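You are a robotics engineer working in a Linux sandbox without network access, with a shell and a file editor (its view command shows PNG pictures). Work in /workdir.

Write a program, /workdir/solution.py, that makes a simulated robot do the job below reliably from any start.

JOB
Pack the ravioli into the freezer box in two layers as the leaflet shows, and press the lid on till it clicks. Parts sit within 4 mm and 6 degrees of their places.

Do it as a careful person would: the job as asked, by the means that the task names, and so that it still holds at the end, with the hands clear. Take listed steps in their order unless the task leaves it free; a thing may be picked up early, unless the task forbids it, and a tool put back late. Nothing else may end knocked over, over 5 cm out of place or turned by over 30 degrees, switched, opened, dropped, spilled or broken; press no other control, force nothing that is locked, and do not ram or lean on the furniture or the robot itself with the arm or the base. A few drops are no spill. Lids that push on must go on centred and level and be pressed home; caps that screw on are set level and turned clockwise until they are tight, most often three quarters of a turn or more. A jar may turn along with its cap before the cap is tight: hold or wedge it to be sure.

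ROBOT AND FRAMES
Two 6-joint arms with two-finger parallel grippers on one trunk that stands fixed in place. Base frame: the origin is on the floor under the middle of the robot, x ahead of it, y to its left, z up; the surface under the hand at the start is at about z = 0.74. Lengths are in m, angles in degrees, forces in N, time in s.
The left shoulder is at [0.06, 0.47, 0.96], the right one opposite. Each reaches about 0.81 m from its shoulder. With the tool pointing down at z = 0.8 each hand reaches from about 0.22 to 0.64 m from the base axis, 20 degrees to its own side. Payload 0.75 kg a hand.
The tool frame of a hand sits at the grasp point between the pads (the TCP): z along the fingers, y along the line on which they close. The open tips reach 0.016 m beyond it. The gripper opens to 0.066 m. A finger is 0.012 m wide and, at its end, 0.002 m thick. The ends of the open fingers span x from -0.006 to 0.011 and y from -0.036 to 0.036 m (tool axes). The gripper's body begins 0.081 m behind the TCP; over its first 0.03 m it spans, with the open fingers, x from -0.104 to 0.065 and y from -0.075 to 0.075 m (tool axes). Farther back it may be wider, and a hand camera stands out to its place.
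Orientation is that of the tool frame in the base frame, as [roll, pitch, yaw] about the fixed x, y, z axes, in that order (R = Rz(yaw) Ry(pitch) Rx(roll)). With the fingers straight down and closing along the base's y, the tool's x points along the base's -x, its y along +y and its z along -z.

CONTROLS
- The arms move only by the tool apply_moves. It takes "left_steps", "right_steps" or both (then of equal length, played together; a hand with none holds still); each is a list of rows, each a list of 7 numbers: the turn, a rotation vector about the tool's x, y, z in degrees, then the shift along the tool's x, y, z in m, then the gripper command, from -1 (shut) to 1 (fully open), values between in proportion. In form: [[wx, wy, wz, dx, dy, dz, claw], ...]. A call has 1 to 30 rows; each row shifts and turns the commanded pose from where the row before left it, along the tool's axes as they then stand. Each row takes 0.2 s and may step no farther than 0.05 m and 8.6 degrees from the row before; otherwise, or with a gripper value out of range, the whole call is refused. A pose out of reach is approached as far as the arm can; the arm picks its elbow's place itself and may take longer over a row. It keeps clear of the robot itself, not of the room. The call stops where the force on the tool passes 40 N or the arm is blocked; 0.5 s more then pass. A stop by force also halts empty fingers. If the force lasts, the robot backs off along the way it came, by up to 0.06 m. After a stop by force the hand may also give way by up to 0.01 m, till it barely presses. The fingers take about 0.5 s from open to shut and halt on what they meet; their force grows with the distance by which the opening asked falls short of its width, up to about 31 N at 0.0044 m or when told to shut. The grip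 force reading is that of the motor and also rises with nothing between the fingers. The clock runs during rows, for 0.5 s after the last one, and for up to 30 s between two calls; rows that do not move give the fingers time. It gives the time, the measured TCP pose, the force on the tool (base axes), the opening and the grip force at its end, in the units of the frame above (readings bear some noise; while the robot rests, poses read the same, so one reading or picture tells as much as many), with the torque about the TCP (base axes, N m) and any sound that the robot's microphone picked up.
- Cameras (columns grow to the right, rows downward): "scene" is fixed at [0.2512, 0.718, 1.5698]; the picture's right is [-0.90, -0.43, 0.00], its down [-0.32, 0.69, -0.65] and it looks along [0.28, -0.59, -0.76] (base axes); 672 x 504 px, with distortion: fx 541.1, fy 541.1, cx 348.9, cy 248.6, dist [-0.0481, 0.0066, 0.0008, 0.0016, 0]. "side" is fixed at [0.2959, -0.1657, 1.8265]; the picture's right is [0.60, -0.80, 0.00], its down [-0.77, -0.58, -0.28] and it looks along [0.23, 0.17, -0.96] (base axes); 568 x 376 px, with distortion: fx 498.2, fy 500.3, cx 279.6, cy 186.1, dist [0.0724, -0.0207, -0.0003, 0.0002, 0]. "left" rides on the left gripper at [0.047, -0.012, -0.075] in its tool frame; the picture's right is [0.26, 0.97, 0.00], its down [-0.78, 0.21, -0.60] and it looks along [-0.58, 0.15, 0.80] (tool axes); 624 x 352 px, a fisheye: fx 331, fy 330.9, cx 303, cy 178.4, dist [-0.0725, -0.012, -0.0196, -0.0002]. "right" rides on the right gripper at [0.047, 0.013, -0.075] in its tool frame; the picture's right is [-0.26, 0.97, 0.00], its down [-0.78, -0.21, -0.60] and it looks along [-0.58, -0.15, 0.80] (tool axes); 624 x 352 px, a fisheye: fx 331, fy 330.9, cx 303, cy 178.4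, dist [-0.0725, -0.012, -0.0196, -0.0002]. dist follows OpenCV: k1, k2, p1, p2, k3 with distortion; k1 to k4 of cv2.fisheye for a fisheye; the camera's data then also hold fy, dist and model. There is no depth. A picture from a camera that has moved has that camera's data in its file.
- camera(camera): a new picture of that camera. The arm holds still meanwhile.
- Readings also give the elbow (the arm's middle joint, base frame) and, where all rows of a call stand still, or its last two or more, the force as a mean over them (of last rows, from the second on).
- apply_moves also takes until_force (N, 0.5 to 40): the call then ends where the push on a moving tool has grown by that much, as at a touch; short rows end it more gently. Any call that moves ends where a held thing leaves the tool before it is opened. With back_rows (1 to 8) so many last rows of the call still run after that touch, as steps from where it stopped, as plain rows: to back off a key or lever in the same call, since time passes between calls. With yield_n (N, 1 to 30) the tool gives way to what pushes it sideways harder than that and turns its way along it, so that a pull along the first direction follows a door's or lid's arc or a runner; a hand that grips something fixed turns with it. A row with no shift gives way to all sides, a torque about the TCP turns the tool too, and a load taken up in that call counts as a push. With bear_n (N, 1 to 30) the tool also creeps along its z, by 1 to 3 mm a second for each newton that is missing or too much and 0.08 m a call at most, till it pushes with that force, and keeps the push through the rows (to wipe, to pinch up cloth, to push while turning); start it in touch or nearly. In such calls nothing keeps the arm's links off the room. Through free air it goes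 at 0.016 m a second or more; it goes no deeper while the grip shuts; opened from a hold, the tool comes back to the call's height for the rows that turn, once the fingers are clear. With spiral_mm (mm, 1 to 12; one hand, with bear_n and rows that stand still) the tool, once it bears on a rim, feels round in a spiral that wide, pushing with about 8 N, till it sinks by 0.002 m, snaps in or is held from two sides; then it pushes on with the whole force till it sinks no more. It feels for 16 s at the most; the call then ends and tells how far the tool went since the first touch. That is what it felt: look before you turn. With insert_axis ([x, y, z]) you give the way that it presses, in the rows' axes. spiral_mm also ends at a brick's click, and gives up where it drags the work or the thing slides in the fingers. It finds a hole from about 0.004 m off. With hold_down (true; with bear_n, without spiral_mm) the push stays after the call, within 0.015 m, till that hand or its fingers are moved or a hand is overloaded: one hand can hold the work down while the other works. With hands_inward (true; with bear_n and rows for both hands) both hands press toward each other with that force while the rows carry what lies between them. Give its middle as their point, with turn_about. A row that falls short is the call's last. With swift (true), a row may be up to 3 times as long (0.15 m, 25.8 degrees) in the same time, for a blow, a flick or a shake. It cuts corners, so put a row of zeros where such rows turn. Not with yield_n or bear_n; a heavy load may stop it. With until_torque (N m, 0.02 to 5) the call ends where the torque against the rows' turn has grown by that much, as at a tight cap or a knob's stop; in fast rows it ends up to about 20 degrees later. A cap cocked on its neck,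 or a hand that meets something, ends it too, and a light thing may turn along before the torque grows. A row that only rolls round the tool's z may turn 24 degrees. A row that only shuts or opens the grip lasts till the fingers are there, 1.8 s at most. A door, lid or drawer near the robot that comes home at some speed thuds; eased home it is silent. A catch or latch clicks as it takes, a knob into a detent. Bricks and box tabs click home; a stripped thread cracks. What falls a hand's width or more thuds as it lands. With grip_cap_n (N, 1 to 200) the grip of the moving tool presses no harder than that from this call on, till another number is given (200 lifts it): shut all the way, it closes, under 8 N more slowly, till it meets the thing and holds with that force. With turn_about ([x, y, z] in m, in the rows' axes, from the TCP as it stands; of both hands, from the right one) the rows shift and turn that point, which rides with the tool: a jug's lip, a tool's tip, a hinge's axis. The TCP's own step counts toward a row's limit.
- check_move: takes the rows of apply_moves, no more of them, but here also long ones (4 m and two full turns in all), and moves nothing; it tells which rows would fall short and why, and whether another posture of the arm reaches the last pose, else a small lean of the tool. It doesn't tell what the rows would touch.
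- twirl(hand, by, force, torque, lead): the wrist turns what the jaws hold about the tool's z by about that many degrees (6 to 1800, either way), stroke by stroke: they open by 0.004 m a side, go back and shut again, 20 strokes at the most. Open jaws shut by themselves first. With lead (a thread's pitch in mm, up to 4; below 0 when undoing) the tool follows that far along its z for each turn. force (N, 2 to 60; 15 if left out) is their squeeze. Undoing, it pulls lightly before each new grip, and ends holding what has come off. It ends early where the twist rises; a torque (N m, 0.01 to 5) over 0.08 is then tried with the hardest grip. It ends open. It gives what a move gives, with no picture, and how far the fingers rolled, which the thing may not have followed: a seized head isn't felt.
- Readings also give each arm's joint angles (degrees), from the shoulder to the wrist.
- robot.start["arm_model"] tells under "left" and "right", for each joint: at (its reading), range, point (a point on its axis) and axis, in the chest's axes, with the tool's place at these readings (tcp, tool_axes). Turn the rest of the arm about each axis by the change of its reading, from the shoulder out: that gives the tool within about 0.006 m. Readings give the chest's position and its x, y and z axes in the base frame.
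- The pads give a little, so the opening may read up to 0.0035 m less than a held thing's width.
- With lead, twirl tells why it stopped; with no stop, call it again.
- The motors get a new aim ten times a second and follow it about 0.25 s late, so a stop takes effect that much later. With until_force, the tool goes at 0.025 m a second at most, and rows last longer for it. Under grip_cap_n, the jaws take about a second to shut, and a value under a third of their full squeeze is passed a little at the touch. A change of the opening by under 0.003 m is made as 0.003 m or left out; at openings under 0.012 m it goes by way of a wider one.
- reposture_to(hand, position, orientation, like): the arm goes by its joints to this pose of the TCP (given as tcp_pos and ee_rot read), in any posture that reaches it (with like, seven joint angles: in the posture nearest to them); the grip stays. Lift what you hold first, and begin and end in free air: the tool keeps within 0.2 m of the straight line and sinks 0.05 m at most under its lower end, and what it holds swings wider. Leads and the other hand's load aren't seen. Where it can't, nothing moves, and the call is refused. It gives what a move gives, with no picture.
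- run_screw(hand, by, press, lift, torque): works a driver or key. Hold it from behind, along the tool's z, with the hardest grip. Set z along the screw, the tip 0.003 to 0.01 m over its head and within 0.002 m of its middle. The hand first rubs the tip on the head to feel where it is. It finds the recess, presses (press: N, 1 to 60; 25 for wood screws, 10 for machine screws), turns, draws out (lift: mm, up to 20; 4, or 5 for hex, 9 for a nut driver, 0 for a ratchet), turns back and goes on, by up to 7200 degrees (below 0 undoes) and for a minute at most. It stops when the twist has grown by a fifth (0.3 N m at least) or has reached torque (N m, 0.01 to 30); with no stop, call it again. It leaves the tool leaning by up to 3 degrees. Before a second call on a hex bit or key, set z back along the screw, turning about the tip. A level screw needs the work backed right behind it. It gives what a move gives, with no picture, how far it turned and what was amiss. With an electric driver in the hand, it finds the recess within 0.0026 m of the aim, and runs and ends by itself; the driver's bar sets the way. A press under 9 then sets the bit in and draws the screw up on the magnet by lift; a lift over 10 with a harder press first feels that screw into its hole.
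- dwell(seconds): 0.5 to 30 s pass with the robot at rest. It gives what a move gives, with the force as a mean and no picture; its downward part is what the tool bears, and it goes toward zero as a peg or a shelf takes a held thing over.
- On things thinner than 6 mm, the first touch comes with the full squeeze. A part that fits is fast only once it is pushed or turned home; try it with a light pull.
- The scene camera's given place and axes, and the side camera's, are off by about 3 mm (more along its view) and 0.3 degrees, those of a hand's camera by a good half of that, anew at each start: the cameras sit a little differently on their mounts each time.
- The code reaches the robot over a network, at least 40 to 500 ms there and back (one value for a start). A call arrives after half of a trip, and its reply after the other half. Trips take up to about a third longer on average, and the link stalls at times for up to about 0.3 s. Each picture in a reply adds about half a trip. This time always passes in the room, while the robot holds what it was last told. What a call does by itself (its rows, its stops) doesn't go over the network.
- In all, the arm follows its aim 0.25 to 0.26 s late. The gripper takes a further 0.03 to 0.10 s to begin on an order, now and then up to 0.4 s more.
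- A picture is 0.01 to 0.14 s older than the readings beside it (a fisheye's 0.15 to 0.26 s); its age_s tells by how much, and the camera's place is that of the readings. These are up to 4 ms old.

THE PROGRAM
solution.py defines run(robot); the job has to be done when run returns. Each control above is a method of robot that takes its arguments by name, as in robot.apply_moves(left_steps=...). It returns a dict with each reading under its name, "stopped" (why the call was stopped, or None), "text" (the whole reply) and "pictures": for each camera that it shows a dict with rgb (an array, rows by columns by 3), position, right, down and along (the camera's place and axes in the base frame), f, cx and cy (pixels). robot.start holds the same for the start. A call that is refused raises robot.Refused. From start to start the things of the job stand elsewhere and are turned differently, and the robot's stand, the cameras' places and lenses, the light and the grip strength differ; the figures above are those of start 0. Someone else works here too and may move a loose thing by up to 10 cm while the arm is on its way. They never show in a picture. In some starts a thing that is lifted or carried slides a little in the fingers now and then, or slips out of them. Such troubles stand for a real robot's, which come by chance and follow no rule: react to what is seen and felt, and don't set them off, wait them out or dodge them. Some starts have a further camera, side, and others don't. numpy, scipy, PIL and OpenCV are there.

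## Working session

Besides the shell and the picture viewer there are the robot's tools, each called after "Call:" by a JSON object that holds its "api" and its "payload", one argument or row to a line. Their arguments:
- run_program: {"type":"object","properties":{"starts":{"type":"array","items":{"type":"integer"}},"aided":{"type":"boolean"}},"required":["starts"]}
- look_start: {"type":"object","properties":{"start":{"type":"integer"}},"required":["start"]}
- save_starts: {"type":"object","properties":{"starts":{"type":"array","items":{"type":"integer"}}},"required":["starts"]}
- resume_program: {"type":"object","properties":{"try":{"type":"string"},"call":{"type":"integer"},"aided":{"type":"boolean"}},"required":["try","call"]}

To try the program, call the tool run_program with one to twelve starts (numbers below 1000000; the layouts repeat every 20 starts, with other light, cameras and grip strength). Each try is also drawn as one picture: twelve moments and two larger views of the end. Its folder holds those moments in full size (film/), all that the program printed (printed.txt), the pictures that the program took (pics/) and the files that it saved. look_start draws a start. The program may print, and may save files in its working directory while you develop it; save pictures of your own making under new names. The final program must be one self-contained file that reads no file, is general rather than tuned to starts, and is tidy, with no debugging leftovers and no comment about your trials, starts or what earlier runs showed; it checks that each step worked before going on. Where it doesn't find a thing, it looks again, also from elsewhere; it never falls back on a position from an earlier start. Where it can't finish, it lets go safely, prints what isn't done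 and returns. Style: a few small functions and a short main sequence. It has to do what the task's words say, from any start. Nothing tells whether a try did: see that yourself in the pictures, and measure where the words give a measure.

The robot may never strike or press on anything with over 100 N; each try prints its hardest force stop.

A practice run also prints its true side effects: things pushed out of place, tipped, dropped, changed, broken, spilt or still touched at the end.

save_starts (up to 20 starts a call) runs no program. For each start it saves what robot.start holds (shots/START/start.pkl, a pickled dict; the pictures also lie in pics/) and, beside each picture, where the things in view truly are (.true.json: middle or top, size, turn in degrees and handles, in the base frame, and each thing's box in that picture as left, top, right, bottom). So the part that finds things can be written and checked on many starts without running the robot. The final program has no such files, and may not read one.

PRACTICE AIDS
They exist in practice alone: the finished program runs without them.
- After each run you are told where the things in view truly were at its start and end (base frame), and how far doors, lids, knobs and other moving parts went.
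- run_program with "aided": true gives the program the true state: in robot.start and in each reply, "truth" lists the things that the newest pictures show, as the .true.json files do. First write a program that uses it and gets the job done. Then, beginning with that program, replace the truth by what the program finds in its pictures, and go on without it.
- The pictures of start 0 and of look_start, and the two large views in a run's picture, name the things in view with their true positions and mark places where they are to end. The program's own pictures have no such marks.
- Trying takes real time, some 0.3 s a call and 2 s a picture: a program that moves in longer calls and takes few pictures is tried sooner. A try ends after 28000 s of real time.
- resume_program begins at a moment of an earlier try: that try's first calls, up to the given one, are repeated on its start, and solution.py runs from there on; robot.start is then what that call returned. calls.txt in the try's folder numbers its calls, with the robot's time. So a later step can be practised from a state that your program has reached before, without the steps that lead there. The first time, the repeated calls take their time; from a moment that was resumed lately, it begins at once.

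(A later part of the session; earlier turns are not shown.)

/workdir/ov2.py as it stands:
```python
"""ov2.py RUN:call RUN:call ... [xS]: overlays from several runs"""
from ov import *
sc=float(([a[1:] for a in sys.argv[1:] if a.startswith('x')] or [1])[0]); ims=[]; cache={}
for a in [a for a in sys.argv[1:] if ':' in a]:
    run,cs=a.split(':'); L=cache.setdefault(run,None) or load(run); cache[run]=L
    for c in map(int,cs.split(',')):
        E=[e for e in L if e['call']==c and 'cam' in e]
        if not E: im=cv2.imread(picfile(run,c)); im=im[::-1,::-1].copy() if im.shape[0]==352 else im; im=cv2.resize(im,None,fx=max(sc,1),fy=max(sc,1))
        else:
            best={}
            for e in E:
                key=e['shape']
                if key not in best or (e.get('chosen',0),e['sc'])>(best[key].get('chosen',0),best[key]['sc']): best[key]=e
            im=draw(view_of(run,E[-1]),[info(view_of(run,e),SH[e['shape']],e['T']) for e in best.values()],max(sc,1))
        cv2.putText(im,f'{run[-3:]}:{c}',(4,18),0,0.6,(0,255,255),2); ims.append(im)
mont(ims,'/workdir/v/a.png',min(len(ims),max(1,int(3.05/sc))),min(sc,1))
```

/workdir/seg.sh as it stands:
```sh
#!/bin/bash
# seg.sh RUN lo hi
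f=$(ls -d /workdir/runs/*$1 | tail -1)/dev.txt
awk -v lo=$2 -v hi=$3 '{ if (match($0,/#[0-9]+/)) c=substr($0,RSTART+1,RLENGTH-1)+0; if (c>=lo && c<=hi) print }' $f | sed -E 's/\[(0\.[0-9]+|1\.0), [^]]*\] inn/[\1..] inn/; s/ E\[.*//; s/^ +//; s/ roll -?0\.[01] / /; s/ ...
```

Call:
{"api": "run_program", "payload": {
  "starts": [132,139,140,123,150,137,138,120],
  "aided": true
}}

```text
start 132: the program ran to its end; ended at 202 s after 103 calls; force stops 0; side effects: none; picture: runs/022_start132/film.png
truly, at the start (base frame, m): freezer box middle [0.525, -0.1, 0.779], turned -90.0 degrees; long divider middle [0.35, -0.1, 0.763], turned -90.0 degrees; short divider middle [0.395, -0.022, 0.763], turned -90.0 degrees; short divider middle [0.395, -0.178, 0.763], turned -90.0 degrees; box shelf middle [0.397, -0.36, 0.765], turned -88.0 degrees; orange raviolo middle [0.431, 0.189, 0.761], turned 132.0 degrees; orange raviolo middle [0.361, 0.315, 0.761], turned 97.0 degrees; orange raviolo middle [0.543, 0.363, 0.749], turned -78.0 degrees; orange raviolo middle [0.6, 0.07, 0.761], turned -29.0 degrees; orange raviolo middle [0.524, 0.224, 0.761], turned -66.0 degrees; orange raviolo middle [0.69, 0.31, 0.749], turned -137.0 degrees; green raviolo middle [0.449, 0.296, 0.761], turned 36.0 degrees; pink raviolo middle [0.404, 0.097, 0.761], turned -158.0 degrees; green raviolo middle [0.616, 0.157, 0.761], turned 95.0 degrees; green raviolo middle [0.514, 0.057, 0.761], turned 37.0 degrees; pink raviolo middle [0.355, 0.189, 0.761], turned 19.0 degrees
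truly, at the end (base frame, m): freezer box middle [0.525, -0.1, 0.779], turned -90.0 degrees; long divider middle [0.35, -0.1, 0.763], turned -90.0 degrees; short divider middle [0.395, -0.022, 0.763], turned -90.0 degrees; short divider middle [0.395, -0.178, 0.763], turned -90.0 degrees; box shelf middle [0.397, -0.36, 0.765], turned -88.0 degrees; orange raviolo middle [0.431, 0.189, 0.761], turned 132.0 degrees; orange raviolo middle [0.361, 0.315, 0.761], turned 97.0 degrees; orange raviolo middle [0.543, 0.363, 0.749], turned -78.0 degrees; orange raviolo middle [0.6, 0.07, 0.761], turned -29.0 degrees; orange raviolo middle [0.524, 0.224, 0.761], turned -66.0 degrees; orange raviolo middle [0.69, 0.31, 0.749], turned -137.0 degrees; green raviolo middle [0.449, 0.296, 0.761], turned 36.0 degrees; pink raviolo middle [0.404, 0.097, 0.761], turned -158.0 degrees; green raviolo middle [0.616, 0.157, 0.761], turned 95.0 degrees; green raviolo middle [0.514, 0.057, 0.761], turned 37.0 degrees; pink raviolo middle [0.355, 0.189, 0.761], turned 19.0 degrees
[12]    !! call 12 stopped: stopped in row 16 (right hand): the held thing left the tool; the commanded pose is now the measured one
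[12] the lid slipped out of the fingers
[24] the lid is not where it was
[36] the lid is not where it was
[48] the lid is not where it was
[60] the lid is not where it was
[72] the lid is not where it was
[84] the lid is not where it was
[96] the lid is not where it was
[102] Not done: room for the box, box, long divider, short divider, short divider, orange raviolo, orange raviolo, orange raviolo, orange raviolo, orange raviolo, orange raviolo, shelf, pink raviolo, pink raviolo, green raviolo, green raviolo, green raviolo, green raviolo, lid
[103] END clock 201.5

start 139: the program ran to its end; ended at 266 s after 147 calls; force stops 0; side effects: none; picture: runs/022_start139/film.png
truly, at the start (base frame, m): freezer box middle [0.535, 0.003, 0.779], turned -168.0 degrees; long divider middle [0.35, 0.0, 0.763], turned -90.0 degrees; short divider middle [0.395, 0.078, 0.763], turned -90.0 degrees; short divider middle [0.395, -0.078, 0.763], turned -90.0 degrees; box shelf middle [0.397, -0.26, 0.765], turned -88.0 degrees; orange raviolo middle [0.354, 0.371, 0.761], turned 157.0 degrees; orange raviolo middle [0.481, 0.247, 0.761], turned 108.0 degrees; orange raviolo middle [0.673, 0.35, 0.749], turned -10.0 degrees; orange raviolo middle [0.607, 0.141, 0.761], turned -62.0 degrees; orange raviolo middle [0.438, 0.447, 0.758], turned -178.0 degrees; orange raviolo middle [0.603, 0.407, 0.761], turned -107.0 degrees; green raviolo middle [0.33, 0.263, 0.761], turned 67.0 degrees; pink raviolo middle [0.446, 0.169, 0.761], turned -26.0 degrees; green raviolo middle [0.665, 0.25, 0.749], turned -99.0 degrees; green raviolo middle [0.529, 0.141, 0.761], turned 168.0 degrees; pink raviolo middle [0.3, 0.129, 0.756], turned -91.0 degrees
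truly, at the end (base frame, m): freezer box middle [0.571, -0.301, 0.779], turned -89.0 degrees; long divider middle [0.571, -0.3, 0.767], turned -89.0 degrees; short divider middle [0.57, -0.27, 0.767], turned -179.0 degrees; short divider middle [0.571, -0.332, 0.767], turned -179.0 degrees; box shelf middle [0.397, -0.26, 0.765], turned -88.0 degrees; orange raviolo middle [0.354, 0.371, 0.761], turned 157.0 degrees; orange raviolo middle [0.481, 0.247, 0.761], turned 108.0 degrees; orange raviolo middle [0.673, 0.35, 0.749], turned -10.0 degrees; orange raviolo middle [0.607, 0.141, 0.761], turned -62.0 degrees; orange raviolo middle [0.438, 0.447, 0.758], turned -178.0 degrees; orange raviolo middle [0.603, 0.407, 0.761], turned -107.0 degrees; green raviolo middle [0.33, 0.263, 0.761], turned 67.0 degrees; pink raviolo middle [0.446, 0.169, 0.761], turned -26.0 degrees; green raviolo middle [0.665, 0.25, 0.749], turned -99.0 degrees; green raviolo middle [0.529, 0.141, 0.761], turned 168.0 degrees; pink raviolo middle [0.299, 0.129, 0.756], turned -91.0 degrees
[59] the long divider does not go down
[146] The box is packed and its lid has clicked.
[147] END clock 265.1

start 140: the program ran to its end; ended at 228 s after 136 calls; force stops 0; side effects: none; picture: runs/022_start140/film.png
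truly, at the start (base frame, m): freezer box middle [0.575, 0.0, 0.779], turned -90.0 degrees; long divider middle [0.4, 0.0, 0.763], turned -90.0 degrees; short divider middle [0.445, 0.078, 0.763], turned -90.0 degrees; short divider middle [0.445, -0.078, 0.763], turned -90.0 degrees; box shelf middle [0.447, -0.26, 0.765], turned -88.0 degrees; orange raviolo middle [0.489, 0.452, 0.757], turned -160.0 degrees; orange raviolo middle [0.544, 0.244, 0.761], turned 120.0 degrees; orange raviolo middle [0.735, 0.334, 0.749], turned -34.0 degrees; orange raviolo middle [0.629, 0.168, 0.761], turned -177.0 degrees; orange raviolo middle [0.524, 0.355, 0.761], turned -66.0 degrees; orange raviolo middle [0.605, 0.321, 0.761], turned 90.0 degrees; green raviolo middle [0.382, 0.254, 0.761], turned 86.0 degrees; pink raviolo middle [0.516, 0.16, 0.761], turned -31.0 degrees; green raviolo middle [0.65, 0.248, 0.761], turned -51.0 degrees; green raviolo middle [0.388, 0.178, 0.761], turned -20.0 degrees; pink raviolo middle [0.378, 0.366, 0.761], turned 53.0 degrees
truly, at the end (base frame, m): freezer box middle [0.586, -0.298, 0.779], turned -90.0 degrees; long divider middle [0.586, -0.297, 0.767], turned -90.0 degrees; short divider middle [0.586, -0.267, 0.767], turned 180.0 degrees; short divider middle [0.586, -0.328, 0.767], turned 180.0 degrees; box shelf middle [0.447, -0.26, 0.765], turned -88.0 degrees; orange raviolo middle [0.489, 0.452, 0.757], turned -160.0 degrees; orange raviolo middle [0.543, 0.244, 0.761], turned 120.0 degrees; orange raviolo middle [0.735, 0.334, 0.749], turned -34.0 degrees; orange raviolo middle [0.628, 0.168, 0.761], turned -177.0 degrees; orange raviolo middle [0.523, 0.355, 0.761], turned -66.0 degrees; orange raviolo middle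 [0.604, 0.321, 0.761], turned 90.0 degrees; green raviolo middle [0.381, 0.254, 0.761], turned 86.0 degrees; pink raviolo middle [0.516, 0.16, 0.761], turned -31.0 degrees; green raviolo middle [0.649, 0.248, 0.761], turned -51.0 degrees; green raviolo middle [0.387, 0.178, 0.761], turned -20.0 degrees; pink raviolo middle [0.377, 0.366, 0.761], turned 54.0 degrees
[8] something holds the right hand up
[135] The box is packed and its lid has clicked.
[136] END clock 227.5

start 123: the program ran to its end; ended at 413 s after 202 calls; force stops 0; side effects: none; picture: runs/022_start123/film.png
truly, at the start (base frame, m): freezer box middle [0.526, -0.173, 0.779], turned 63.0 degrees; long divider middle [0.35, -0.15, 0.763], turned -90.0 degrees; short divider middle [0.395, -0.072, 0.763], turned -90.0 degrees; short divider middle [0.395, -0.228, 0.763], turned -90.0 degrees; box shelf middle [0.397, -0.41, 0.765], turned -88.0 degrees; orange raviolo middle [0.364, 0.3, 0.757], turned 172.0 degrees; orange raviolo middle [0.303, -0.03, 0.757], turned 105.0 degrees; orange raviolo middle [0.527, 0.274, 0.761], turned -10.0 degrees; orange raviolo middle [0.559, 0.018, 0.761], turned 84.0 degrees; orange raviolo middle [0.445, 0.304, 0.756], turned -118.0 degrees; orange raviolo middle [0.66, 0.214, 0.749], turned -173.0 degrees; green raviolo middle [0.319, 0.188, 0.761], turned 17.0 degrees; pink raviolo middle [0.446, 0.019, 0.761], turned -26.0 degrees; green raviolo middle [0.616, 0.086, 0.761], turned -109.0 degrees; green raviolo middle [0.348, 0.057, 0.761], turned -13.0 degrees; pink raviolo middle [0.447, 0.184, 0.761], turned -178.0 degrees
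truly, at the end (base frame, m): freezer box middle [0.538, -0.445, 0.779], turned 90.0 degrees; long divider middle [0.545, -0.445, 0.757], turned -71.0 degrees; short divider middle [0.395, -0.072, 0.763], turned -90.0 degrees; short divider middle [0.538, -0.475, 0.769], turned -90.0 degrees; box shelf middle [0.397, -0.41, 0.765], turned -88.0 degrees; orange raviolo middle [0.364, 0.3, 0.757], turned 171.0 degrees; orange raviolo middle [0.303, -0.03, 0.757], turned 105.0 degrees; orange raviolo middle [0.527, 0.274, 0.761], turned -10.0 degrees; orange raviolo middle [0.559, 0.018, 0.761], turned 84.0 degrees; orange raviolo middle [0.445, 0.305, 0.756], turned -118.0 degrees; orange raviolo middle [0.66, 0.214, 0.749], turned -173.0 degrees; green raviolo middle [0.319, 0.188, 0.761], turned 17.0 degrees; pink raviolo middle [0.446, 0.019, 0.761], turned -26.0 degrees; green raviolo middle [0.616, 0.086, 0.761], turned -109.0 degrees; green raviolo middle [0.348, 0.057, 0.761], turned -13.0 degrees; pink raviolo middle [0.447, 0.184, 0.761], turned -178.0 degrees
[13]    !! call 13 stopped: stopped in row 5 (right hand): the held thing left the tool; the commanded pose is now the measured one
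[13] the lid slipped out of the fingers
[70]    !! call 70 stopped: stopped in row 4 (right hand): the held thing left the tool; the commanded pose is now the measured one
[70] the long divider slipped out of the fingers
[86] the long divider was not found
[99] the long divider was not found
[130] the long divider does not go down
[146] the long divider does not go down
[162] the long divider does not go down
[182] the long divider is not where it was
[195] the long divider was not found
[201] Not done: long divider, short divider, short divider, orange raviolo, orange raviolo, orange raviolo, orange raviolo, orange raviolo, orange raviolo, shelf, pink raviolo, pink raviolo, green raviolo, green raviolo, green raviolo, green raviolo, lid
[202] END clock 412.6

start 150: the program ran to its end; ended at 280 s after 160 calls; force stops 0; side effects: none; picture: runs/022_start150/film.png
truly, at the start (base frame, m): freezer box middle [0.544, 0.045, 0.779], turned -94.0 degrees; long divider middle [0.391, 0.063, 0.763], turned -91.0 degrees; short divider middle [0.436, 0.141, 0.763], turned -91.0 degrees; short divider middle [0.435, -0.015, 0.763], turned -91.0 degrees; box shelf middle [0.435, -0.197, 0.765], turned -89.0 degrees; orange raviolo middle [0.371, 0.363, 0.761], turned -103.0 degrees; orange raviolo middle [0.387, 0.434, 0.761], turned -162.0 degrees; orange raviolo middle [0.581, 0.419, 0.761], turned -4.0 degrees; orange raviolo middle [0.642, 0.231, 0.761], turned -30.0 degrees; orange raviolo middle [0.446, 0.289, 0.761], turned -25.0 degrees; orange raviolo middle [0.734, 0.502, 0.749], turned 45.0 degrees; green raviolo middle [0.563, 0.347, 0.761], turned -93.0 degrees; pink raviolo middle [0.379, 0.208, 0.761], turned -77.0 degrees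; green raviolo middle [0.643, 0.308, 0.761], turned -51.0 degrees; green raviolo middle [0.566, 0.232, 0.761], turned -18.0 degrees; pink raviolo middle [0.464, 0.487, 0.761], turned -115.0 degrees
truly, at the end (base frame, m): freezer box middle [0.585, -0.25, 0.779], turned -91.0 degrees; long divider middle [0.585, -0.251, 0.767], turned -91.0 degrees; short divider middle [0.436, 0.141, 0.763], turned -91.0 degrees; short divider middle [0.435, -0.015, 0.763], turned -91.0 degrees; box shelf middle [0.435, -0.197, 0.765], turned -89.0 degrees; orange raviolo middle [0.371, 0.363, 0.761], turned -103.0 degrees; orange raviolo middle [0.388, 0.434, 0.761], turned -162.0 degrees; orange raviolo middle [0.581, 0.419, 0.761], turned -4.0 degrees; orange raviolo middle [0.642, 0.231, 0.761], turned -30.0 degrees; orange raviolo middle [0.446, 0.289, 0.761], turned -25.0 degrees; orange raviolo middle [0.734, 0.502, 0.749], turned 45.0 degrees; green raviolo middle [0.563, 0.347, 0.761], turned -93.0 degrees; pink raviolo middle [0.379, 0.208, 0.761], turned -77.0 degrees; green raviolo middle [0.643, 0.308, 0.761], turned -51.0 degrees; green raviolo middle [0.566, 0.232, 0.761], turned -18.0 degrees; pink raviolo middle [0.464, 0.487, 0.761], turned -115.0 degrees
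[62] the long divider is not where it was
[75] the long divider was not found
[88] the long divider was not found
[101] the long divider was not found
[114] the long divider was not found
[127] the long divider was not found
[140] the long divider was not found
[153] the long divider was not found
[159] Not done: long divider, short divider, short divider, orange raviolo, orange raviolo, orange raviolo, orange raviolo, orange raviolo, orange raviolo, shelf, pink raviolo, pink raviolo, green raviolo, green raviolo, green raviolo, green raviolo, lid
[160] END clock 279.4

start 137: the program ran to its end; ended at 310 s after 182 calls; force stops 0; side effects: none; picture: runs/022_start137/film.png
truly, at the start (base frame, m): freezer box middle [0.472, -0.031, 0.779], turned 6.0 degrees; long divider middle [0.3, -0.05, 0.763], turned -90.0 degrees; short divider middle [0.345, 0.028, 0.763], turned -90.0 degrees; short divider middle [0.345, -0.128, 0.763], turned -90.0 degrees; box shelf middle [0.347, -0.31, 0.765], turned -88.0 degrees; orange raviolo middle [0.373, 0.355, 0.761], turned 80.0 degrees; orange raviolo middle [0.352, 0.232, 0.761], turned -67.0 degrees; orange raviolo middle [0.481, 0.381, 0.761], turned -170.0 degrees; orange raviolo middle [0.55, 0.12, 0.761], turned -29.0 degrees; orange raviolo middle [0.434, 0.283, 0.761], turned -154.0 degrees; orange raviolo middle [0.634, 0.399, 0.749], turned 31.0 degrees; green raviolo middle [0.473, 0.195, 0.761], turned -9.0 degrees; pink raviolo middle [0.287, 0.132, 0.761], turned -21.0 degrees; green raviolo middle [0.646, 0.205, 0.749], turned -143.0 degrees; green raviolo middle [0.473, 0.121, 0.761], turned -17.0 degrees; pink raviolo middle [0.279, 0.24, 0.761], turned -66.0 degrees
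truly, at the end (base frame, m): freezer box middle [0.517, -0.345, 0.779], turned 89.0 degrees; long divider middle [0.321, -0.047, 0.753], turned -91.0 degrees; short divider middle [0.345, 0.028, 0.763], turned -90.0 degrees; short divider middle [0.345, -0.128, 0.763], turned -90.0 degrees; box shelf middle [0.347, -0.31, 0.765], turned -88.0 degrees; orange raviolo middle [0.373, 0.355, 0.761], turned 80.0 degrees; orange raviolo middle [0.352, 0.232, 0.761], turned -67.0 degrees; orange raviolo middle [0.481, 0.381, 0.761], turned -170.0 degrees; orange raviolo middle [0.55, 0.12, 0.761], turned -29.0 degrees; orange raviolo middle [0.434, 0.283, 0.761], turned -154.0 degrees; orange raviolo middle [0.634, 0.399, 0.749], turned 31.0 degrees; green raviolo middle [0.473, 0.195, 0.761], turned -9.0 degrees; pink raviolo middle [0.287, 0.132, 0.761], turned -21.0 degrees; green raviolo middle [0.646, 0.205, 0.749], turned -143.0 degrees; green raviolo middle [0.473, 0.121, 0.761], turned -17.0 degrees; pink raviolo middle [0.279, 0.24, 0.761], turned -66.0 degrees
[65] the long divider does not go down
[78] the long divider does not go down
[92] the long divider does not go down
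[109] the long divider does not go down
[125] the long divider does not go down
[139] the long divider does not go down
[155] the long divider does not go down
[170] the long divider does not go down
[181] Not done: long divider, short divider, short divider, orange raviolo, orange raviolo, orange raviolo, orange raviolo, orange raviolo, orange raviolo, shelf, pink raviolo, pink raviolo, green raviolo, green raviolo, green raviolo, green raviolo, lid
[182] END clock 310.2

start 138: the program ran to its end; ended at 239 s after 130 calls; force stops 0; side effects: none; picture: runs/022_start138/film.png
truly, at the start (base frame, m): freezer box middle [0.503, 0.071, 0.779], turned -98.0 degrees; long divider middle [0.35, 0.05, 0.763], turned -90.0 degrees; short divider middle [0.395, 0.128, 0.763], turned -90.0 degrees; short divider middle [0.395, -0.028, 0.763], turned -90.0 degrees; box shelf middle [0.397, -0.21, 0.765], turned -88.0 degrees; orange raviolo middle [0.35, 0.443, 0.761], turned 90.0 degrees; orange raviolo middle [0.484, 0.499, 0.757], turned 106.0 degrees; orange raviolo middle [0.594, 0.542, 0.749], turned 7.0 degrees; orange raviolo middle [0.566, 0.228, 0.761], turned -178.0 degrees; orange raviolo middle [0.301, 0.314, 0.756], turned 78.0 degrees; orange raviolo middle [0.673, 0.506, 0.749], turned -163.0 degrees; green raviolo middle [0.521, 0.314, 0.761], turned 112.0 degrees; pink raviolo middle [0.494, 0.22, 0.761], turned -166.0 degrees; green raviolo middle [0.62, 0.309, 0.761], turned 126.0 degrees; green raviolo middle [0.346, 0.201, 0.761], turned 0.0 degrees; pink raviolo middle [0.418, 0.478, 0.761], turned -4.0 degrees
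truly, at the end (base frame, m): freezer box middle [0.563, -0.257, 0.779], turned -91.0 degrees; long divider middle [0.563, -0.257, 0.767], turned -91.0 degrees; short divider middle [0.564, -0.225, 0.767], turned 179.0 degrees; short divider middle [0.562, -0.288, 0.767], turned 179.0 degrees; box shelf middle [0.397, -0.21, 0.765], turned -88.0 degrees; orange raviolo middle [0.35, 0.443, 0.761], turned 90.0 degrees; orange raviolo middle [0.484, 0.5, 0.757], turned 106.0 degrees; orange raviolo middle [0.594, 0.542, 0.749], turned 7.0 degrees; orange raviolo middle [0.566, 0.228, 0.761], turned -178.0 degrees; orange raviolo middle [0.301, 0.314, 0.756], turned 79.0 degrees; orange raviolo middle [0.673, 0.506, 0.749], turned -163.0 degrees; green raviolo middle [0.521, 0.314, 0.761], turned 112.0 degrees; pink raviolo middle [0.494, 0.22, 0.761], turned -166.0 degrees; green raviolo middle [0.62, 0.309, 0.761], turned 126.0 degrees; green raviolo middle [0.346, 0.201, 0.761], turned 0.0 degrees; pink raviolo middle [0.418, 0.478, 0.761], turned -4.0 degrees
[129] The box is packed and its lid has clicked.
[130] END clock 237.7

start 120: the program ran to its end; ended at 273 s after 161 calls; force stops 0; side effects: none; picture: runs/022_start120/film.png
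truly, at the start (base frame, m): freezer box middle [0.575, 0.0, 0.779], turned -90.0 degrees; long divider middle [0.4, 0.0, 0.763], turned -90.0 degrees; short divider middle [0.445, 0.078, 0.763], turned -90.0 degrees; short divider middle [0.445, -0.078, 0.763], turned -90.0 degrees; box shelf middle [0.447, -0.26, 0.765], turned -88.0 degrees; orange raviolo middle [0.489, 0.452, 0.757], turned -160.0 degrees; orange raviolo middle [0.544, 0.244, 0.761], turned 120.0 degrees; orange raviolo middle [0.735, 0.334, 0.749], turned -34.0 degrees; orange raviolo middle [0.629, 0.168, 0.761], turned -177.0 degrees; orange raviolo middle [0.524, 0.355, 0.761], turned -66.0 degrees; orange raviolo middle [0.605, 0.321, 0.761], turned 90.0 degrees; green raviolo middle [0.382, 0.254, 0.761], turned 86.0 degrees; pink raviolo middle [0.516, 0.16, 0.761], turned -31.0 degrees; green raviolo middle [0.65, 0.248, 0.761], turned -51.0 degrees; green raviolo middle [0.388, 0.178, 0.761], turned -20.0 degrees; pink raviolo middle [0.378, 0.366, 0.761], turned 53.0 degrees
truly, at the end (base frame, m): freezer box middle [0.591, -0.299, 0.779], turned -89.0 degrees; long divider middle [0.591, -0.299, 0.767], turned -90.0 degrees; short divider middle [0.591, -0.269, 0.767], turned -179.0 degrees; short divider middle [0.591, -0.33, 0.767], turned -180.0 degrees; box shelf middle [0.447, -0.26, 0.765], turned -88.0 degrees; orange raviolo middle [0.489, 0.452, 0.757], turned -160.0 degrees; orange raviolo middle [0.544, 0.244, 0.761], turned 120.0 degrees; orange raviolo middle [0.735, 0.334, 0.749], turned -34.0 degrees; orange raviolo middle [0.629, 0.168, 0.761], turned -177.0 degrees; orange raviolo middle [0.524, 0.355, 0.761], turned -66.0 degrees; orange raviolo middle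 [0.605, 0.321, 0.761], turned 90.0 degrees; green raviolo middle [0.382, 0.254, 0.761], turned 86.0 degrees; pink raviolo middle [0.516, 0.16, 0.761], turned -31.0 degrees; green raviolo middle [0.65, 0.248, 0.761], turned -51.0 degrees; green raviolo middle [0.388, 0.178, 0.761], turned -20.0 degrees; pink raviolo middle [0.378, 0.366, 0.761], turned 54.0 degrees
[122] the short divider does not go down
[138] the short divider does not go down
[160] The box is packed and its lid has clicked.
[161] END clock 271.7
```

```bash
cd /workdir && ./seg.sh 022_start137 30 80 190; echo; ./seg.sh 022_start139 30 62 190
```

```text
mv#30 r to [ 498.8 -438.7 824.4] hd -0.0 lean 0.2 off [-2. 3.7 -6.2] r[0.9 0.9 0.1] F[-4.5, 0.3, -1.5] st 0.00
mv#31 r to [ 498.8 -438.7 784.4] hd -0.0 lean 0.2 off [-0.3 1. 0.2] r[0.3 0.1 0.4] F[0.9, -0.2, 10.5] st 0.00
grip#32 right 0.0223 {} -> w 0.0224 F 0.0 at [ 498.5 -437.7 784.5] hd 0.3 lean 0.1 roll 0.3
mv#33 r to [ 498.5 -437.7 844.5] hd 0.3 lean 0.1 roll 0.3 off [-1.3 -2.6 -4.6] r[-0.3 0.2 -0.3] F[0.0, -0.8, -2.1] st 0.00
grip#34 right 0.0660 {} -> w 0.0658 F 0.0 at [ 497.1 -440.2 841.5] hd 0.0 lean -0.3 roll 0.0
mv#35 r to [ 443.6 -358.3 872.6] hd 16.2 lean -0.0 off [ 2.7 -2.2 0.9] r[-0.2 -0.7 0.1] F[4.2, 0.6, -0.3] st 0.00
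spot#36 box [ 498.8 -343.6 751.6] y90.6 [0.89] inn[ 0.7 -1.3 -0.9] v0.7 TRUE [ 494 -352 779] y90 t0
== box call 36 clock 69.3
mv#37 r to [ 252.3 -111. 860. ] hd 11.8 lean -0.0 off [ 0.7 -4.4 -7.3] r[-1. -0.6 0.4] F[-1.9, -3.5, -0.9] st 0.00
spot#38 long divider [301.2 -44.1 752. ] y90.2 [0.72..] inn[-0.8 4.8 -0.1] v1.2 TRUE [300 -50 763] y-90 t0
misfit long divider [301.4 194.6 -3.7] y-0.4
mv#39 r to [301.2 -44.1 819. ] hd -269.8 lean -0.0 off [-1.5 1. -1.3] r[-0.4 0.3 -0.2] F[0.2, 1.4, 1.9] st 0.00
spot#40 long divider [300.6 -44.7 751.9] y90.2 [0.89] inn[-0.5 -0.2 -0.1] v1.0 TRUE [300 -50 763] y-90 t0
mv#41 r to [300.6 -44.7 781.9] hd -269.8 lean -0.0 off [-1.1 -1.4 -4.5] r[-0.6 0.3 -0. ] F[1.4, 1.1, 2.3] st 0.00
spot#42 long divider [300.4 -45. 751.8] y90.0 [0.52..] inn[ 0. -0.1 -0.2] v1.0 TRUE [300 -50 763] y-90 t0
mv#43 r to [300.4 -45. 763.8] hd -270.0 lean -0.0 off [-1.2 -2.9 -4.5] r[-0.2 0.1 -0.2] F[0.0, 1.3, 1.8] st 0.00
mv#44 r to [300.4 -45. 763.8] hd -270.0 lean -0.0 off [-1.2 -4.2 -4.7] r[-0.6 0.1 0.1] F[-1.8, -1.3, -0.1] st 0.00
mv#45 r to [300.4 -45. 763.8] hd -270.0 lean -0.0 off [-1.2 -3.2 -3.2] r[-0.5 0.2 0.1] F[-0.1, 0.2, -2.7] st 0.00
mv#46 r to [300.4 -45. 763.8] hd -270.0 lean -0.0 off [-0.8 -1.2 -1.2] r[-0.2 0.2 -0.1] F[1.2, 1.6, -2.7] st 0.00
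grip#47 right 0.0000 {'grip_cap_n': 31} -> w 0.0018 F 33.1 at [299.6 -44.7 763.5] hd 89.9 lean 0.1 roll 0.2
mv#48 r to [299.6 -44.7 793.5] hd 89.9 lean 0.1 roll 0.2 off [-0.8 -0.8 -2.9] r[-0.2 0.2 0.1] F[0.2, 0.3, -2.4] st 0.00
mv#50 r to [ 499.3 -403.3 837.3] hd -269.4 lean 0.1 off [-3.5 2.4 -4.6] r[ 0.9 0.6 -0.3] F[1.1, 0.5, 1.0] st 0.00
spot#51 box [ 498.4 -344. 751.6] y90.3 [0.6..] inn[-0.6 -0. -0.2] v0.6 TRUE [ 494 -352 779] y90 t0
mv#52 r to [ 498.2 -343.8 827.3] hd -251.5 lean 0.0 off [-2.8 -1.5 -2.6] r[-0.1 0.4 0.2] F[0.8, -0.2, 2.0] st 0.00
spot#53 box [ 498. -344.3 751.5] y90.5 [0.56..] inn[-0.5 0.1 -0.4] v0.6 TRUE [ 494 -352 779] y90 t0
mv#54 r to [ 498.1 -344.1 822.5] hd -251.3 lean -0.0 off [-2.8 0.1 -1.9] r[0.2 0.6 0.2] F[-2.6, -0.8, 1.9] st 0.00
mv#55 r to [ 498.1 -344.1 822.5] hd -251.3 lean -0.0 off [-1.5 0.8 -2.1] r[0.4 0.2 0.1] F[0.2, -0.1, -1.2] st 0.00
mv#56 r to [ 498.1 -344.1 822.5] hd -251.3 lean -0.0 off [-0.6 -0.9 -2.1] r[ 0. -0.1 -0.2] F[3.0, 1.3, -1.5] st 0.00
mv#57 r to [ 498.2 -344.1 799.5] hd -269.3 lean -0.0 off [-0.2 -1.7 0.8] r[-0.2 -0.1 -0.2] F[-4.2, -0.6, 0.5] st 0.00
spot#58 box [ 497.9 -344.4 751.5] y90.6 [0.4..] inn[-0.2 0.1 -0.1] v0.6 TRUE [ 494 -352 779] y90 t0
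mv#59 r to [ 498.3 -344.2 793.6] hd -269.3 lean -0.0 off [-0. -1.3 0.1] r[ 0. 0.1 -0. ] F[0.5, 0.2, 0.9] st 0.00
mv#60 r to [ 498.3 -344.2 793.6] hd -269.3 lean -0.0 off [-0. -1.3 -0.2] r[ 0. 0.1 -0. ] F[0.1, -0.6, 1.8] st 0.00
mv#61 r to [ 498.3 -344.2 793.6] hd -269.3 lean -0.0 off [ 0.8 -1.8 -0.5] r[-0.1 -0.2 -0.1] F[1.9, -1.2, 0.9] st 0.00
mv#62 r to [ 498.3 -344.2 793.6] hd -269.3 lean -0.0 off [ 0.6 -1. -0.7] r[ 0.1 -0.2 0.2] F[1.1, -0.1, 0.0] st 0.00
mv#63 r to [ 498.3 -344.2 793.6] hd -269.3 lean -0.0 off [-0.5 -1.1 -0.7] r[-0.1 0.1 0.1] F[-2.7, -1.3, -0.2] st 0.00
mv#64 r to [ 498.3 -344.2 793.6] hd -269.3 lean -0.0 off [-0.7 0.6 -0.2] r[ 0.1 0.1 -0. ] F[-1.7, -0.6, 0.2] st 0.00
!! call 65 stopped: stopped in row 8 (right hand): the force on the tool changed by as much as was asked; the commanded pose now lies on the row's lin
mv#65 r to [ 498.3 -344.2 767.6] hd -269.3 lean -0.0 off [0.8 0.7 5.7] r[-0. -0.1 -0.1] F[-2.1, -0.6, 3.1] st 0.00
the long divider does not go down
mv#66 r to [ 499.1 -343.5 855. ] hd -269.4 lean -0.1 off [0.7 1.4 4.3] r[ 0.3 -0.6 0.1] F[0.6, -0.4, -3.7] st 0.00
mv#67 l to [371.3 306.2 959. ] hd -27.7 lean -0.0 off [-2. 0.6 -2.6] r[-0. 0.4 0. ] F[1.5, -1.6, -0.9] st 0.00
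mv#68 r to [ 443.8 -359.9 872.6] hd 16.0 lean -0.0 off [1.2 2.6 7.2] r[ 0.5 -1. -0.1] F[5.2, 1.3, -1.6] st 0.00
spot#69 box [ 500.5 -343.2 752. ] y90.7 [0.82..] inn[2.7 1.3 0.1] v0.6 TRUE [ 497 -350 779] y90 t0
mv#70 r to [ 501.7 -402.9 838.1] hd -269.1 lean -0.1 roll 0.2 off [0.8 1.1 4.8] r[ 0.5 -0.7 -0.5] F[0.2, 0.6, 0.2] st 0.00
spot#71 box [ 501. -342.8 751.8] y90.8 [0.66..] inn[ 0.4 0.7 -0.5] v0.5 TRUE [ 497 -350 779] y90 t0
mv#72 r to [ 501.3 -342.4 828. ] hd -251.0 lean -0.1 roll 0.2 off [ 1. -3.4 -0.5] r[-0.2 0.3 -0.1] F[0.7, 0.7, 1.8] st 0.00
spot#73 box [ 501.1 -342.7 751.8] y90.8 [0.57..] inn[ 0.2 0.1 -0.1] v0.6 TRUE [ 497 -350 779] y90 t0
mv#74 r to [ 501.4 -342.4 823. ] hd -251.1 lean -0.0 roll 0.2 off [-0.6 -0.7 -2.2] r[-0.3 0.2 0.2] F[1.5, 0.1, 2.3] st 0.00
mv#75 r to [ 501.5 -342.5 800. ] hd -269.1 lean -0.0 roll 0.2 off [-1.7 -0.1 -2.5] r[ 0. 0.3 -0. ] F[-3.0, -0.7, 0.8] st 0.00
spot#76 box [ 501.1 -342.8 751.7] y90.8 [0.42..] inn[-0.1 0.1 -0.2] v0.6 TRUE [ 497 -350 779] y90 t0
mv#77 r to [ 501.5 -342.5 794. ] hd -269.1 lean -0.0 roll 0.2 off [-0.8 0.2 -0.7] r[0.1 0.1 0. ] F[0.0, 0.9, 0.9] st 0.00
!! call 78 stopped: stopped in row 7 (right hand): the force on the tool changed by as much as was asked; the commanded pose now lies on the row's lin
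mv#78 r to [ 501.5 -342.5 768. ] hd -269.1 lean -0.0 roll 0.2 off [0.1 0.6 5.5] r[ 0.2 -0.5 -0. ] F[-1.5, -0.2, 3.5] st 0.00
the long divider does not go down
mv#79 r to [ 501.6 -342. 855. ] hd -269.2 lean 0.2 roll -0.2 off [0.1 0.6 3. ] r[ 0.2 -0.3 0.3] F[-0.1, 0.4, -2.3] st 0.00
mv#80 l to [371.3 306.2 959. ] hd -27.7 lean -0.0 off [-0.9 1.1 -0.1] r[-0.1 -0. 0. ] F[-2.8, 0.7, -1.0] st 0.00

mv#30 r to [ 555.5 -394.9 826. ] hd 0.3 lean -15.0 off [-0.1 4.3 -1.8] r[ 1. 0.4 -0.1] F[-6.5, -1.0, -1.3] st 0.39
mv#31 r to [ 555.5 -394.9 786. ] hd 0.3 lean -15.0 off [ 0.9 -0.3 -0.5] r[ 0.2 -0.2 0.6] F[1.3, 1.0, 1.0] st 0.31
grip#32 right 0.0224 {} -> w 0.0224 F 0.0 at [ 556.1 -395.6 784.8] hd 0.9 lean -14.8 roll 0.1
mv#33 r to [ 556.1 -395.6 844.8] hd 0.9 lean -14.8 off [-0.9 -0. -3.2] r[-0. 0.3 0.2] F[0.7, -0.3, -2.7] st 0.45
grip#34 right 0.0660 {} -> w 0.066 F 0.0 at [ 556.3 -395.7 844.4] hd 0.8 lean -14.9 roll -0.0
mv#35 r to [ 502.5 -318.4 872.6] hd 18.9 lean -0.0 off [ 0.6 1.8 -1.3] r[-0.3 -0.2 0.1] F[6.0, 1.8, -1.6] st 0.00
spot#36 box [ 557.1 -300.4 751.7] y90.7 [0.78..] inn[ 1.1 -0.3 -0.7] v0.7 TRUE [ 560 -302 779] y-89 t0
== box call 36 clock 74.0
mv#37 r to [307.8 -65.9 860. ] hd 9.2 lean -0.0 off [-1.2 -4.7 -1.1] r[-0.5 -0.7 0.4] F[-2.5, -4.6, 0.1] st 0.00
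spot#38 long divider [348.4 1.4 752. ] y89.2 [0.76..] inn[-10.4 8.3 -0.1] v1.1 TRUE [350 0 763] y-90 t0
misfit long divider [304.4 205. -3.8] y-1.5
mv#39 r to [348.4 1.4 819. ] hd 89.2 lean -0.0 off [ 1.5 2.3 -0.7] r[-0.2 -0.2 -0.2] F[0.3, 0.8, 1.8] st 0.30
spot#40 long divider [347.5 0.8 752. ] y89.6 [0.87] inn[-1.1 -0.1 -0.1] v1.0 TRUE [350 0 763] y-90 t0
mv#41 r to [347.5 0.8 782. ] hd 89.6 lean -0.0 off [ 0.2 -1.5 -8.8] r[-0.8 0.3 -0. ] F[0.9, 1.3, 1.8] st 0.20
spot#42 long divider [347.6 -0.1 751.9] y89.2 [0.6..] inn[ 0.2 -0.7 -0.2] v2.6 TRUE [350 0 763] y-90 t0
mv#43 r to [347.6 -0.1 763.9] hd 89.2 lean -0.0 off [-2. -1.2 -3.9] r[-0.1 0.4 -0.3] F[0.8, 1.1, 0.5] st 0.16
mv#44 r to [347.6 -0.1 763.9] hd 89.2 lean -0.0 off [-2.1 -1.5 -2.6] r[-0.3 0.5 0. ] F[-2.5, -5.3, -0.4] st 0.16
mv#45 r to [347.6 -0.1 763.9] hd 89.2 lean -0.0 off [-0.9 -1. -2.6] r[-0.1 0.2 0.1] F[0.5, -1.6, -0.5] st 0.16
mv#46 r to [347.6 -0.1 763.9] hd 89.2 lean -0.0 off [-0.8 -0.9 -2.5] r[-0.1 0.2 0.1] F[1.1, 2.2, -1.6] st 0.16
grip#47 right 0.0000 {'grip_cap_n': 31} -> w 0.0022 F 26.8 at [346.9 -0.8 761.5] hd 89.2 lean -0.1 roll 0.1
mv#48 r to [346.9 -0.8 791.5] hd 89.2 lean -0.1 off [-1.6 -3.7 -9.6] r[-0.7 0.5 0. ] F[0.3, 1.6, -2.8] st 0.19
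mv#50 r to [ 557.8 -361.2 835.3] hd -269.3 lean -0.2 off [-5.3 3.2 -3.6] r[ 1.3 0.6 -0.3] F[1.4, -0.2, 1.3] st 0.00
spot#51 box [ 556.5 -301.7 751.5] y90.5 [0.54..] inn[ 0. -1.8 -0.7] v0.6 TRUE [ 560 -302 779] y-89 t0
mv#52 r to [ 556.7 -302.5 825. ] hd -251.4 lean -0.2 off [-0.4 0.2 -1.8] r[0. 0.1 0.1] F[0.5, 0.5, 0.2] st 0.00
spot#53 box [ 556.1 -302. 751.4] y90.7 [0.51..] inn[-0.4 -0. -0.5] v0.6 TRUE [ 560 -302 779] y-89 t0
mv#54 r to [ 556.3 -302.8 820. ] hd -251.2 lean -0.3 off [-0.8 0.3 1.2] r[ 0.1 0.1 -0. ] F[3.3, 1.6, 0.0] st 0.00
mv#55 r to [ 556. -302.8 797. ] hd -269.2 lean -0.3 off [-2.2 -0.6 -1.4] r[0.1 0.3 0.2] F[0.2, 0.5, 0.3] st 0.00
spot#56 box [ 556.1 -302. 751.4] y90.7 [0.51..] inn[-0. 0.1 0. ] v0.6 TRUE [ 560 -302 779] y-89 t0
mv#57 r to [ 556.1 -302.9 791. ] hd -269.2 lean -0.3 off [-2.2 -0.2 0.8] r[ 0.1 0.3 -0.1] F[-4.9, -0.9, 1.6] st 0.00
mv#58 r to [ 556.1 -302.9 791. ] hd -269.2 lean -0.3 off [-0.5 0.2 0.3] r[ 0.2 -0.1 -0.1] F[-3.5, -2.1, 1.7] st 0.00
!! call 59 stopped: stopped in row 8 (right hand): the force on the tool changed by as much as was asked; the commanded pose now lies on the row's lin
mv#59 r to [ 556. -302.8 765. ] hd -269.2 lean -0.3 off [ 2.7 0.9 10.6] r[ 0.4 -0.7 -0.6] F[-0.1, -0.4, 2.4] st 0.00
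the long divider does not go down
mv#60 r to [ 558.7 -301.9 855. ] hd -269.7 lean 0.1 roll -0.6 off [1. 0.3 2.5] r[ 0.2 -0.5 0. ] F[1.7, 0.2, -1.6] st 0.00
mv#61 l to [420.1 338.1 959. ] hd -20.1 lean -0.0 off [-1.2 0.3 -3.5] r[-0.3 0.4 0. ] F[0.3, -0.9, -2.5] st 0.00
mv#62 r to [ 502.8 -320.1 872.6] hd 18.7 lean -0.0 off [ 1.4 -1. 7. ] r[ 0.5 -0.4 0.1] F[5.2, 1.5, -1.8] st 0.00
```

```bash
cd /workdir && grep "hand#" runs/022_start137/dev.txt | sed -n 1,40p | grep divider | head -8; grep "hand#" runs/019_start137/dev.txt | grep divider | head -8; ./seg.sh 019_start137 37 64 190;  python3 ov2.py 022_start137:42,49,58 019_start137:41,45,52
```

```text
   hand#49 long divider sc 0.49 d[-0.  -0.1 -0.1] r[ 0.  -0.1  0.1]
   hand#49 long divider sc 0.51 d[-0.2 -0.2 -0.2] r[ 0.1 -1.2 -0. ]
   hand#51 long divider sc 0.28 d[-0. -0.  0.] r[ 0.  -0.1  0.1]
   hand#51 long divider sc 0.33 d[-0.3 -0.1  0.4] r[ 0.1 -1.3 -0. ]
   hand#53 long divider sc 0.17 d[-0.   0.4  0.3] r[ 0.1 -0.1  0.1]
   hand#53 long divider sc 0.15 d[-0.4  0.1  3.1] r[ 0.2 -1.5 -0. ]
   hand#58 long divider sc 0.22 d[-0.   0.1  0.1] r[ 0. -0. -0.]
   hand#58 long divider sc 0.21 d[ 0.1 -0.   1.7] r[ 0.2  0.7 -0.1]
   hand#43 long divider sc 0.42 d[-0.  -0.2 -0.1] r[ 0.  -0.1  0.1]
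   hand#43 long divider sc 0.43 d[-0.4 -0.2 -0.4] r[ 0.1 -1.6 -0. ]
   hand#45 long divider sc 0.22 d[-0. -0.  0.] r[ 0.  -0.1  0. ]
   hand#45 long divider sc 0.21 d[-0.3 -0.1  0.5] r[ 0.1 -1.4 -0. ]
   hand#47 long divider sc 0.25 d[-0. -0.  0.] r[ 0. -0.  0.]
   hand#47 long divider sc 0.26 d[-0.3 -0.1  0.4] r[ 0.1 -1.4 -0. ]
   hand#50 long divider sc 0.24 d[-0. -0.  0.] r[ 0. -0.  0.]
   hand#50 long divider sc 0.26 d[-0.3 -0.1  0.1] r[ 0.1 -1.4 -0. ]
mv#37 r to [299.3 -44.2 781.9] hd -270.0 lean -0.0 off [-0.3 -1.8 1. ] r[-0.1 0.3 0.1] F[0.5, 0.8, 1.7] st 0.00
spot#38 long divider [299.3 -45.2 751.8] y89.7 [0.56..] inn[ 0.4 -0.8 -0.3] TRUE [300 -50 763] y-90 t0
mv#39 r to [299.3 -45.2 763.8] hd 89.7 lean -0.0 off [ 1. -2.2 -0.5] r[-0.2 -0.3 -0.1] F[1.1, 0.1, 1.0] st 0.00
mv#40 r to [299.3 -45.2 763.8] hd 89.7 lean -0.0 off [-0. 0.3 -0.5] r[ 0.1 -0.2 -0.2] F[-2.1, -4.9, -0.1] st 0.00
grip#41 right 0.0000 {'grip_cap_n': 31} -> w 0.0018 F 33.3 at [298.4 -42.7 764.5] hd 89.9 lean 0.2 roll 0.1
mv#42 r to [298.4 -42.7 794.5] hd 89.9 lean 0.2 off [-0.9 -0.7 -1.4] r[0.1 0.1 0. ] F[0.3, -0.2, -3.5] st 0.00
mv#44 r to [ 499.2 -402.6 838.2] hd -269.7 lean 0.2 off [-2.3 -0.2 -1.5] r[ 0.5 0.4 -0.1] F[1.0, -0.3, 1.4] st 0.00
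spot#45 box [ 498.8 -345.4 751.6] y90.0 [0.62..] inn[-0.5 0. -0.1] TRUE [ 495 -354 779] y90 t0
mv#46 r to [ 497.9 -343.1 828.2] hd -251.9 lean 0.1 off [-0.2 -0.3 0.4] r[0.1 0.1 0.2] F[1.3, 0.8, 1.1] st 0.00
spot#47 box [ 497.6 -345.8 751.7] y90.6 [0.54..] inn[-1.2 0.1 -0.2] TRUE [ 495 -354 779] y90 t0
mv#48 r to [ 496.7 -343.5 823.3] hd -251.3 lean 0.1 off [ 0.3 -0. 1.1] r[ 0.1 -0.3 -0. ] F[0.9, 0.0, 0.9] st 0.00
mv#49 r to [ 497.4 -343.3 800.3] hd -269.3 lean 0.1 off [ 0.3 -0.3 0.2] r[-0. 0.2 0.4] F[-3.4, -1.7, 0.2] st 0.00
spot#50 box [ 497.7 -345.9 751.6] y90.5 [0.43..] inn[ 0.1 0.1 -0.2] TRUE [ 495 -354 779] y90 t0
mv#51 r to [ 497.5 -343.5 794.3] hd -269.3 lean 0.1 off [-1.8 -0. -0.2] r[ 0.3 0.1 -0.5] F[0.2, 0.7, 2.5] st 0.00
mv#52 r to [ 497.5 -343.5 794.3] hd -269.3 lean 0.1 off [-0.4 -0.1 0.4] r[ 0.2 -0.1 0. ] F[-4.0, -1.2, 0.2] st 0.00
mv#53 r to [ 497.5 -343.4 768.3] hd -269.3 lean 0.1 off [ 0.3 -0.8 1.1] r[-0.1 -0.4 -0.1] F[-3.0, -1.3, 7.0] st 0.00
grip#54 right 0.0138 {} -> w 0.0138 F 0.0 at [ 497.6 -343.7 769.5] hd -269.4 lean -0.0 roll -0.2
mv#55 r to [ 497.6 -343.7 839.5] hd -269.4 lean -0.0 roll -0.2 off [ 0.9 0.4 -1.8] r[-0.1 0.2 0.1] F[-0.2, 0.1, -2.8] st 0.00
grip#56 right 0.0660 {} -> w 0.066 F 0.0 at [ 499. -343.1 838.9] hd -269.2 lean -0.0 roll -0.2
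spot#57 box [ 497.8 -345.8 751.6] y90.6 [0.72..] inn[-0.3 0.3 -0. ] TRUE [ 495 -354 779] y90 t0
spot#57 long divider [ 498.4 -347. 755.6] y90.6 [0.82] inn[ 0.5 -0.3 -0.1] TRUE [ 495 -354 767] y-90 t0
misfit long divider [-1.2 -0.6 -0. ] y0.0
== long divider call 57 clock 107.5
mv#58 r to [ 296.5 -131.2 860. ] hd 5.1 lean -0.0 off [ 0.7 -2.1 -1.3] r[-0.6 -0.1 -0. ] F[-2.8, -2.5, 0.5] st 0.00
spot#59 short divider [ 345.3 -123.2 752. ] y90.6 [0.9] inn[-1.6 3.7 -0.1] TRUE [ 345 -128 763] y-90 t0
misfit short divider [ 150.1 -255.2 -3.9] y-90.0
mv#60 r to [ 345.6 -143.2 819. ] hd -269.4 lean -0.0 off [-0.2 -0.8 -1. ] r[ 0. -0.1 -0.2] F[0.0, 0.3, 1.8] st 0.00
spot#61 short divider [ 345.6 -123.4 751.8] y90.6 [0.97] inn[ 0.6 -0.1 -0.3] TRUE [ 345 -128 763] y-90 t0
mv#62 r to [ 345.8 -143.4 781.8] hd -269.4 lean -0.0 off [-0.4 -1.3 -1.5] r[ 0.1 -0.1 0.4] F[1.0, 0.5, 1.4] st 0.00
spot#63 short divider [ 345.6 -123.3 751.7] y90.5 [0.58..] inn[ 0.2 0.1 -0.1] TRUE [ 345 -128 763] y-90 t0
mv#64 r to [ 345.8 -143.3 763.7] hd -269.5 lean -0.0 off [-1.2 -0.5 1.8] r[ 0.3 0.2 -0.1] F[0.1, 0.7, 1.2] st 0.00[ WARN:0@1.039] global loadsave.cpp:275 findDecoder imread_('/workdir/runs/019_start137/p0041.png'): can't open/read file: check file path/integrity
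Traceback (most recent call last):
  File "/workdir/ov2.py", line 8, in <module>
    if not E: im=cv2.imread(picfile(run,c)); im=im[::-1,::-1].copy() if im.shape[0]==352 else im; im=cv2.resize(im,None,fx=max(sc,1),fy=max(sc,1))
                                                                        ^^^^^^^^
AttributeError: 'NoneType' object has no attribute 'shape'
```

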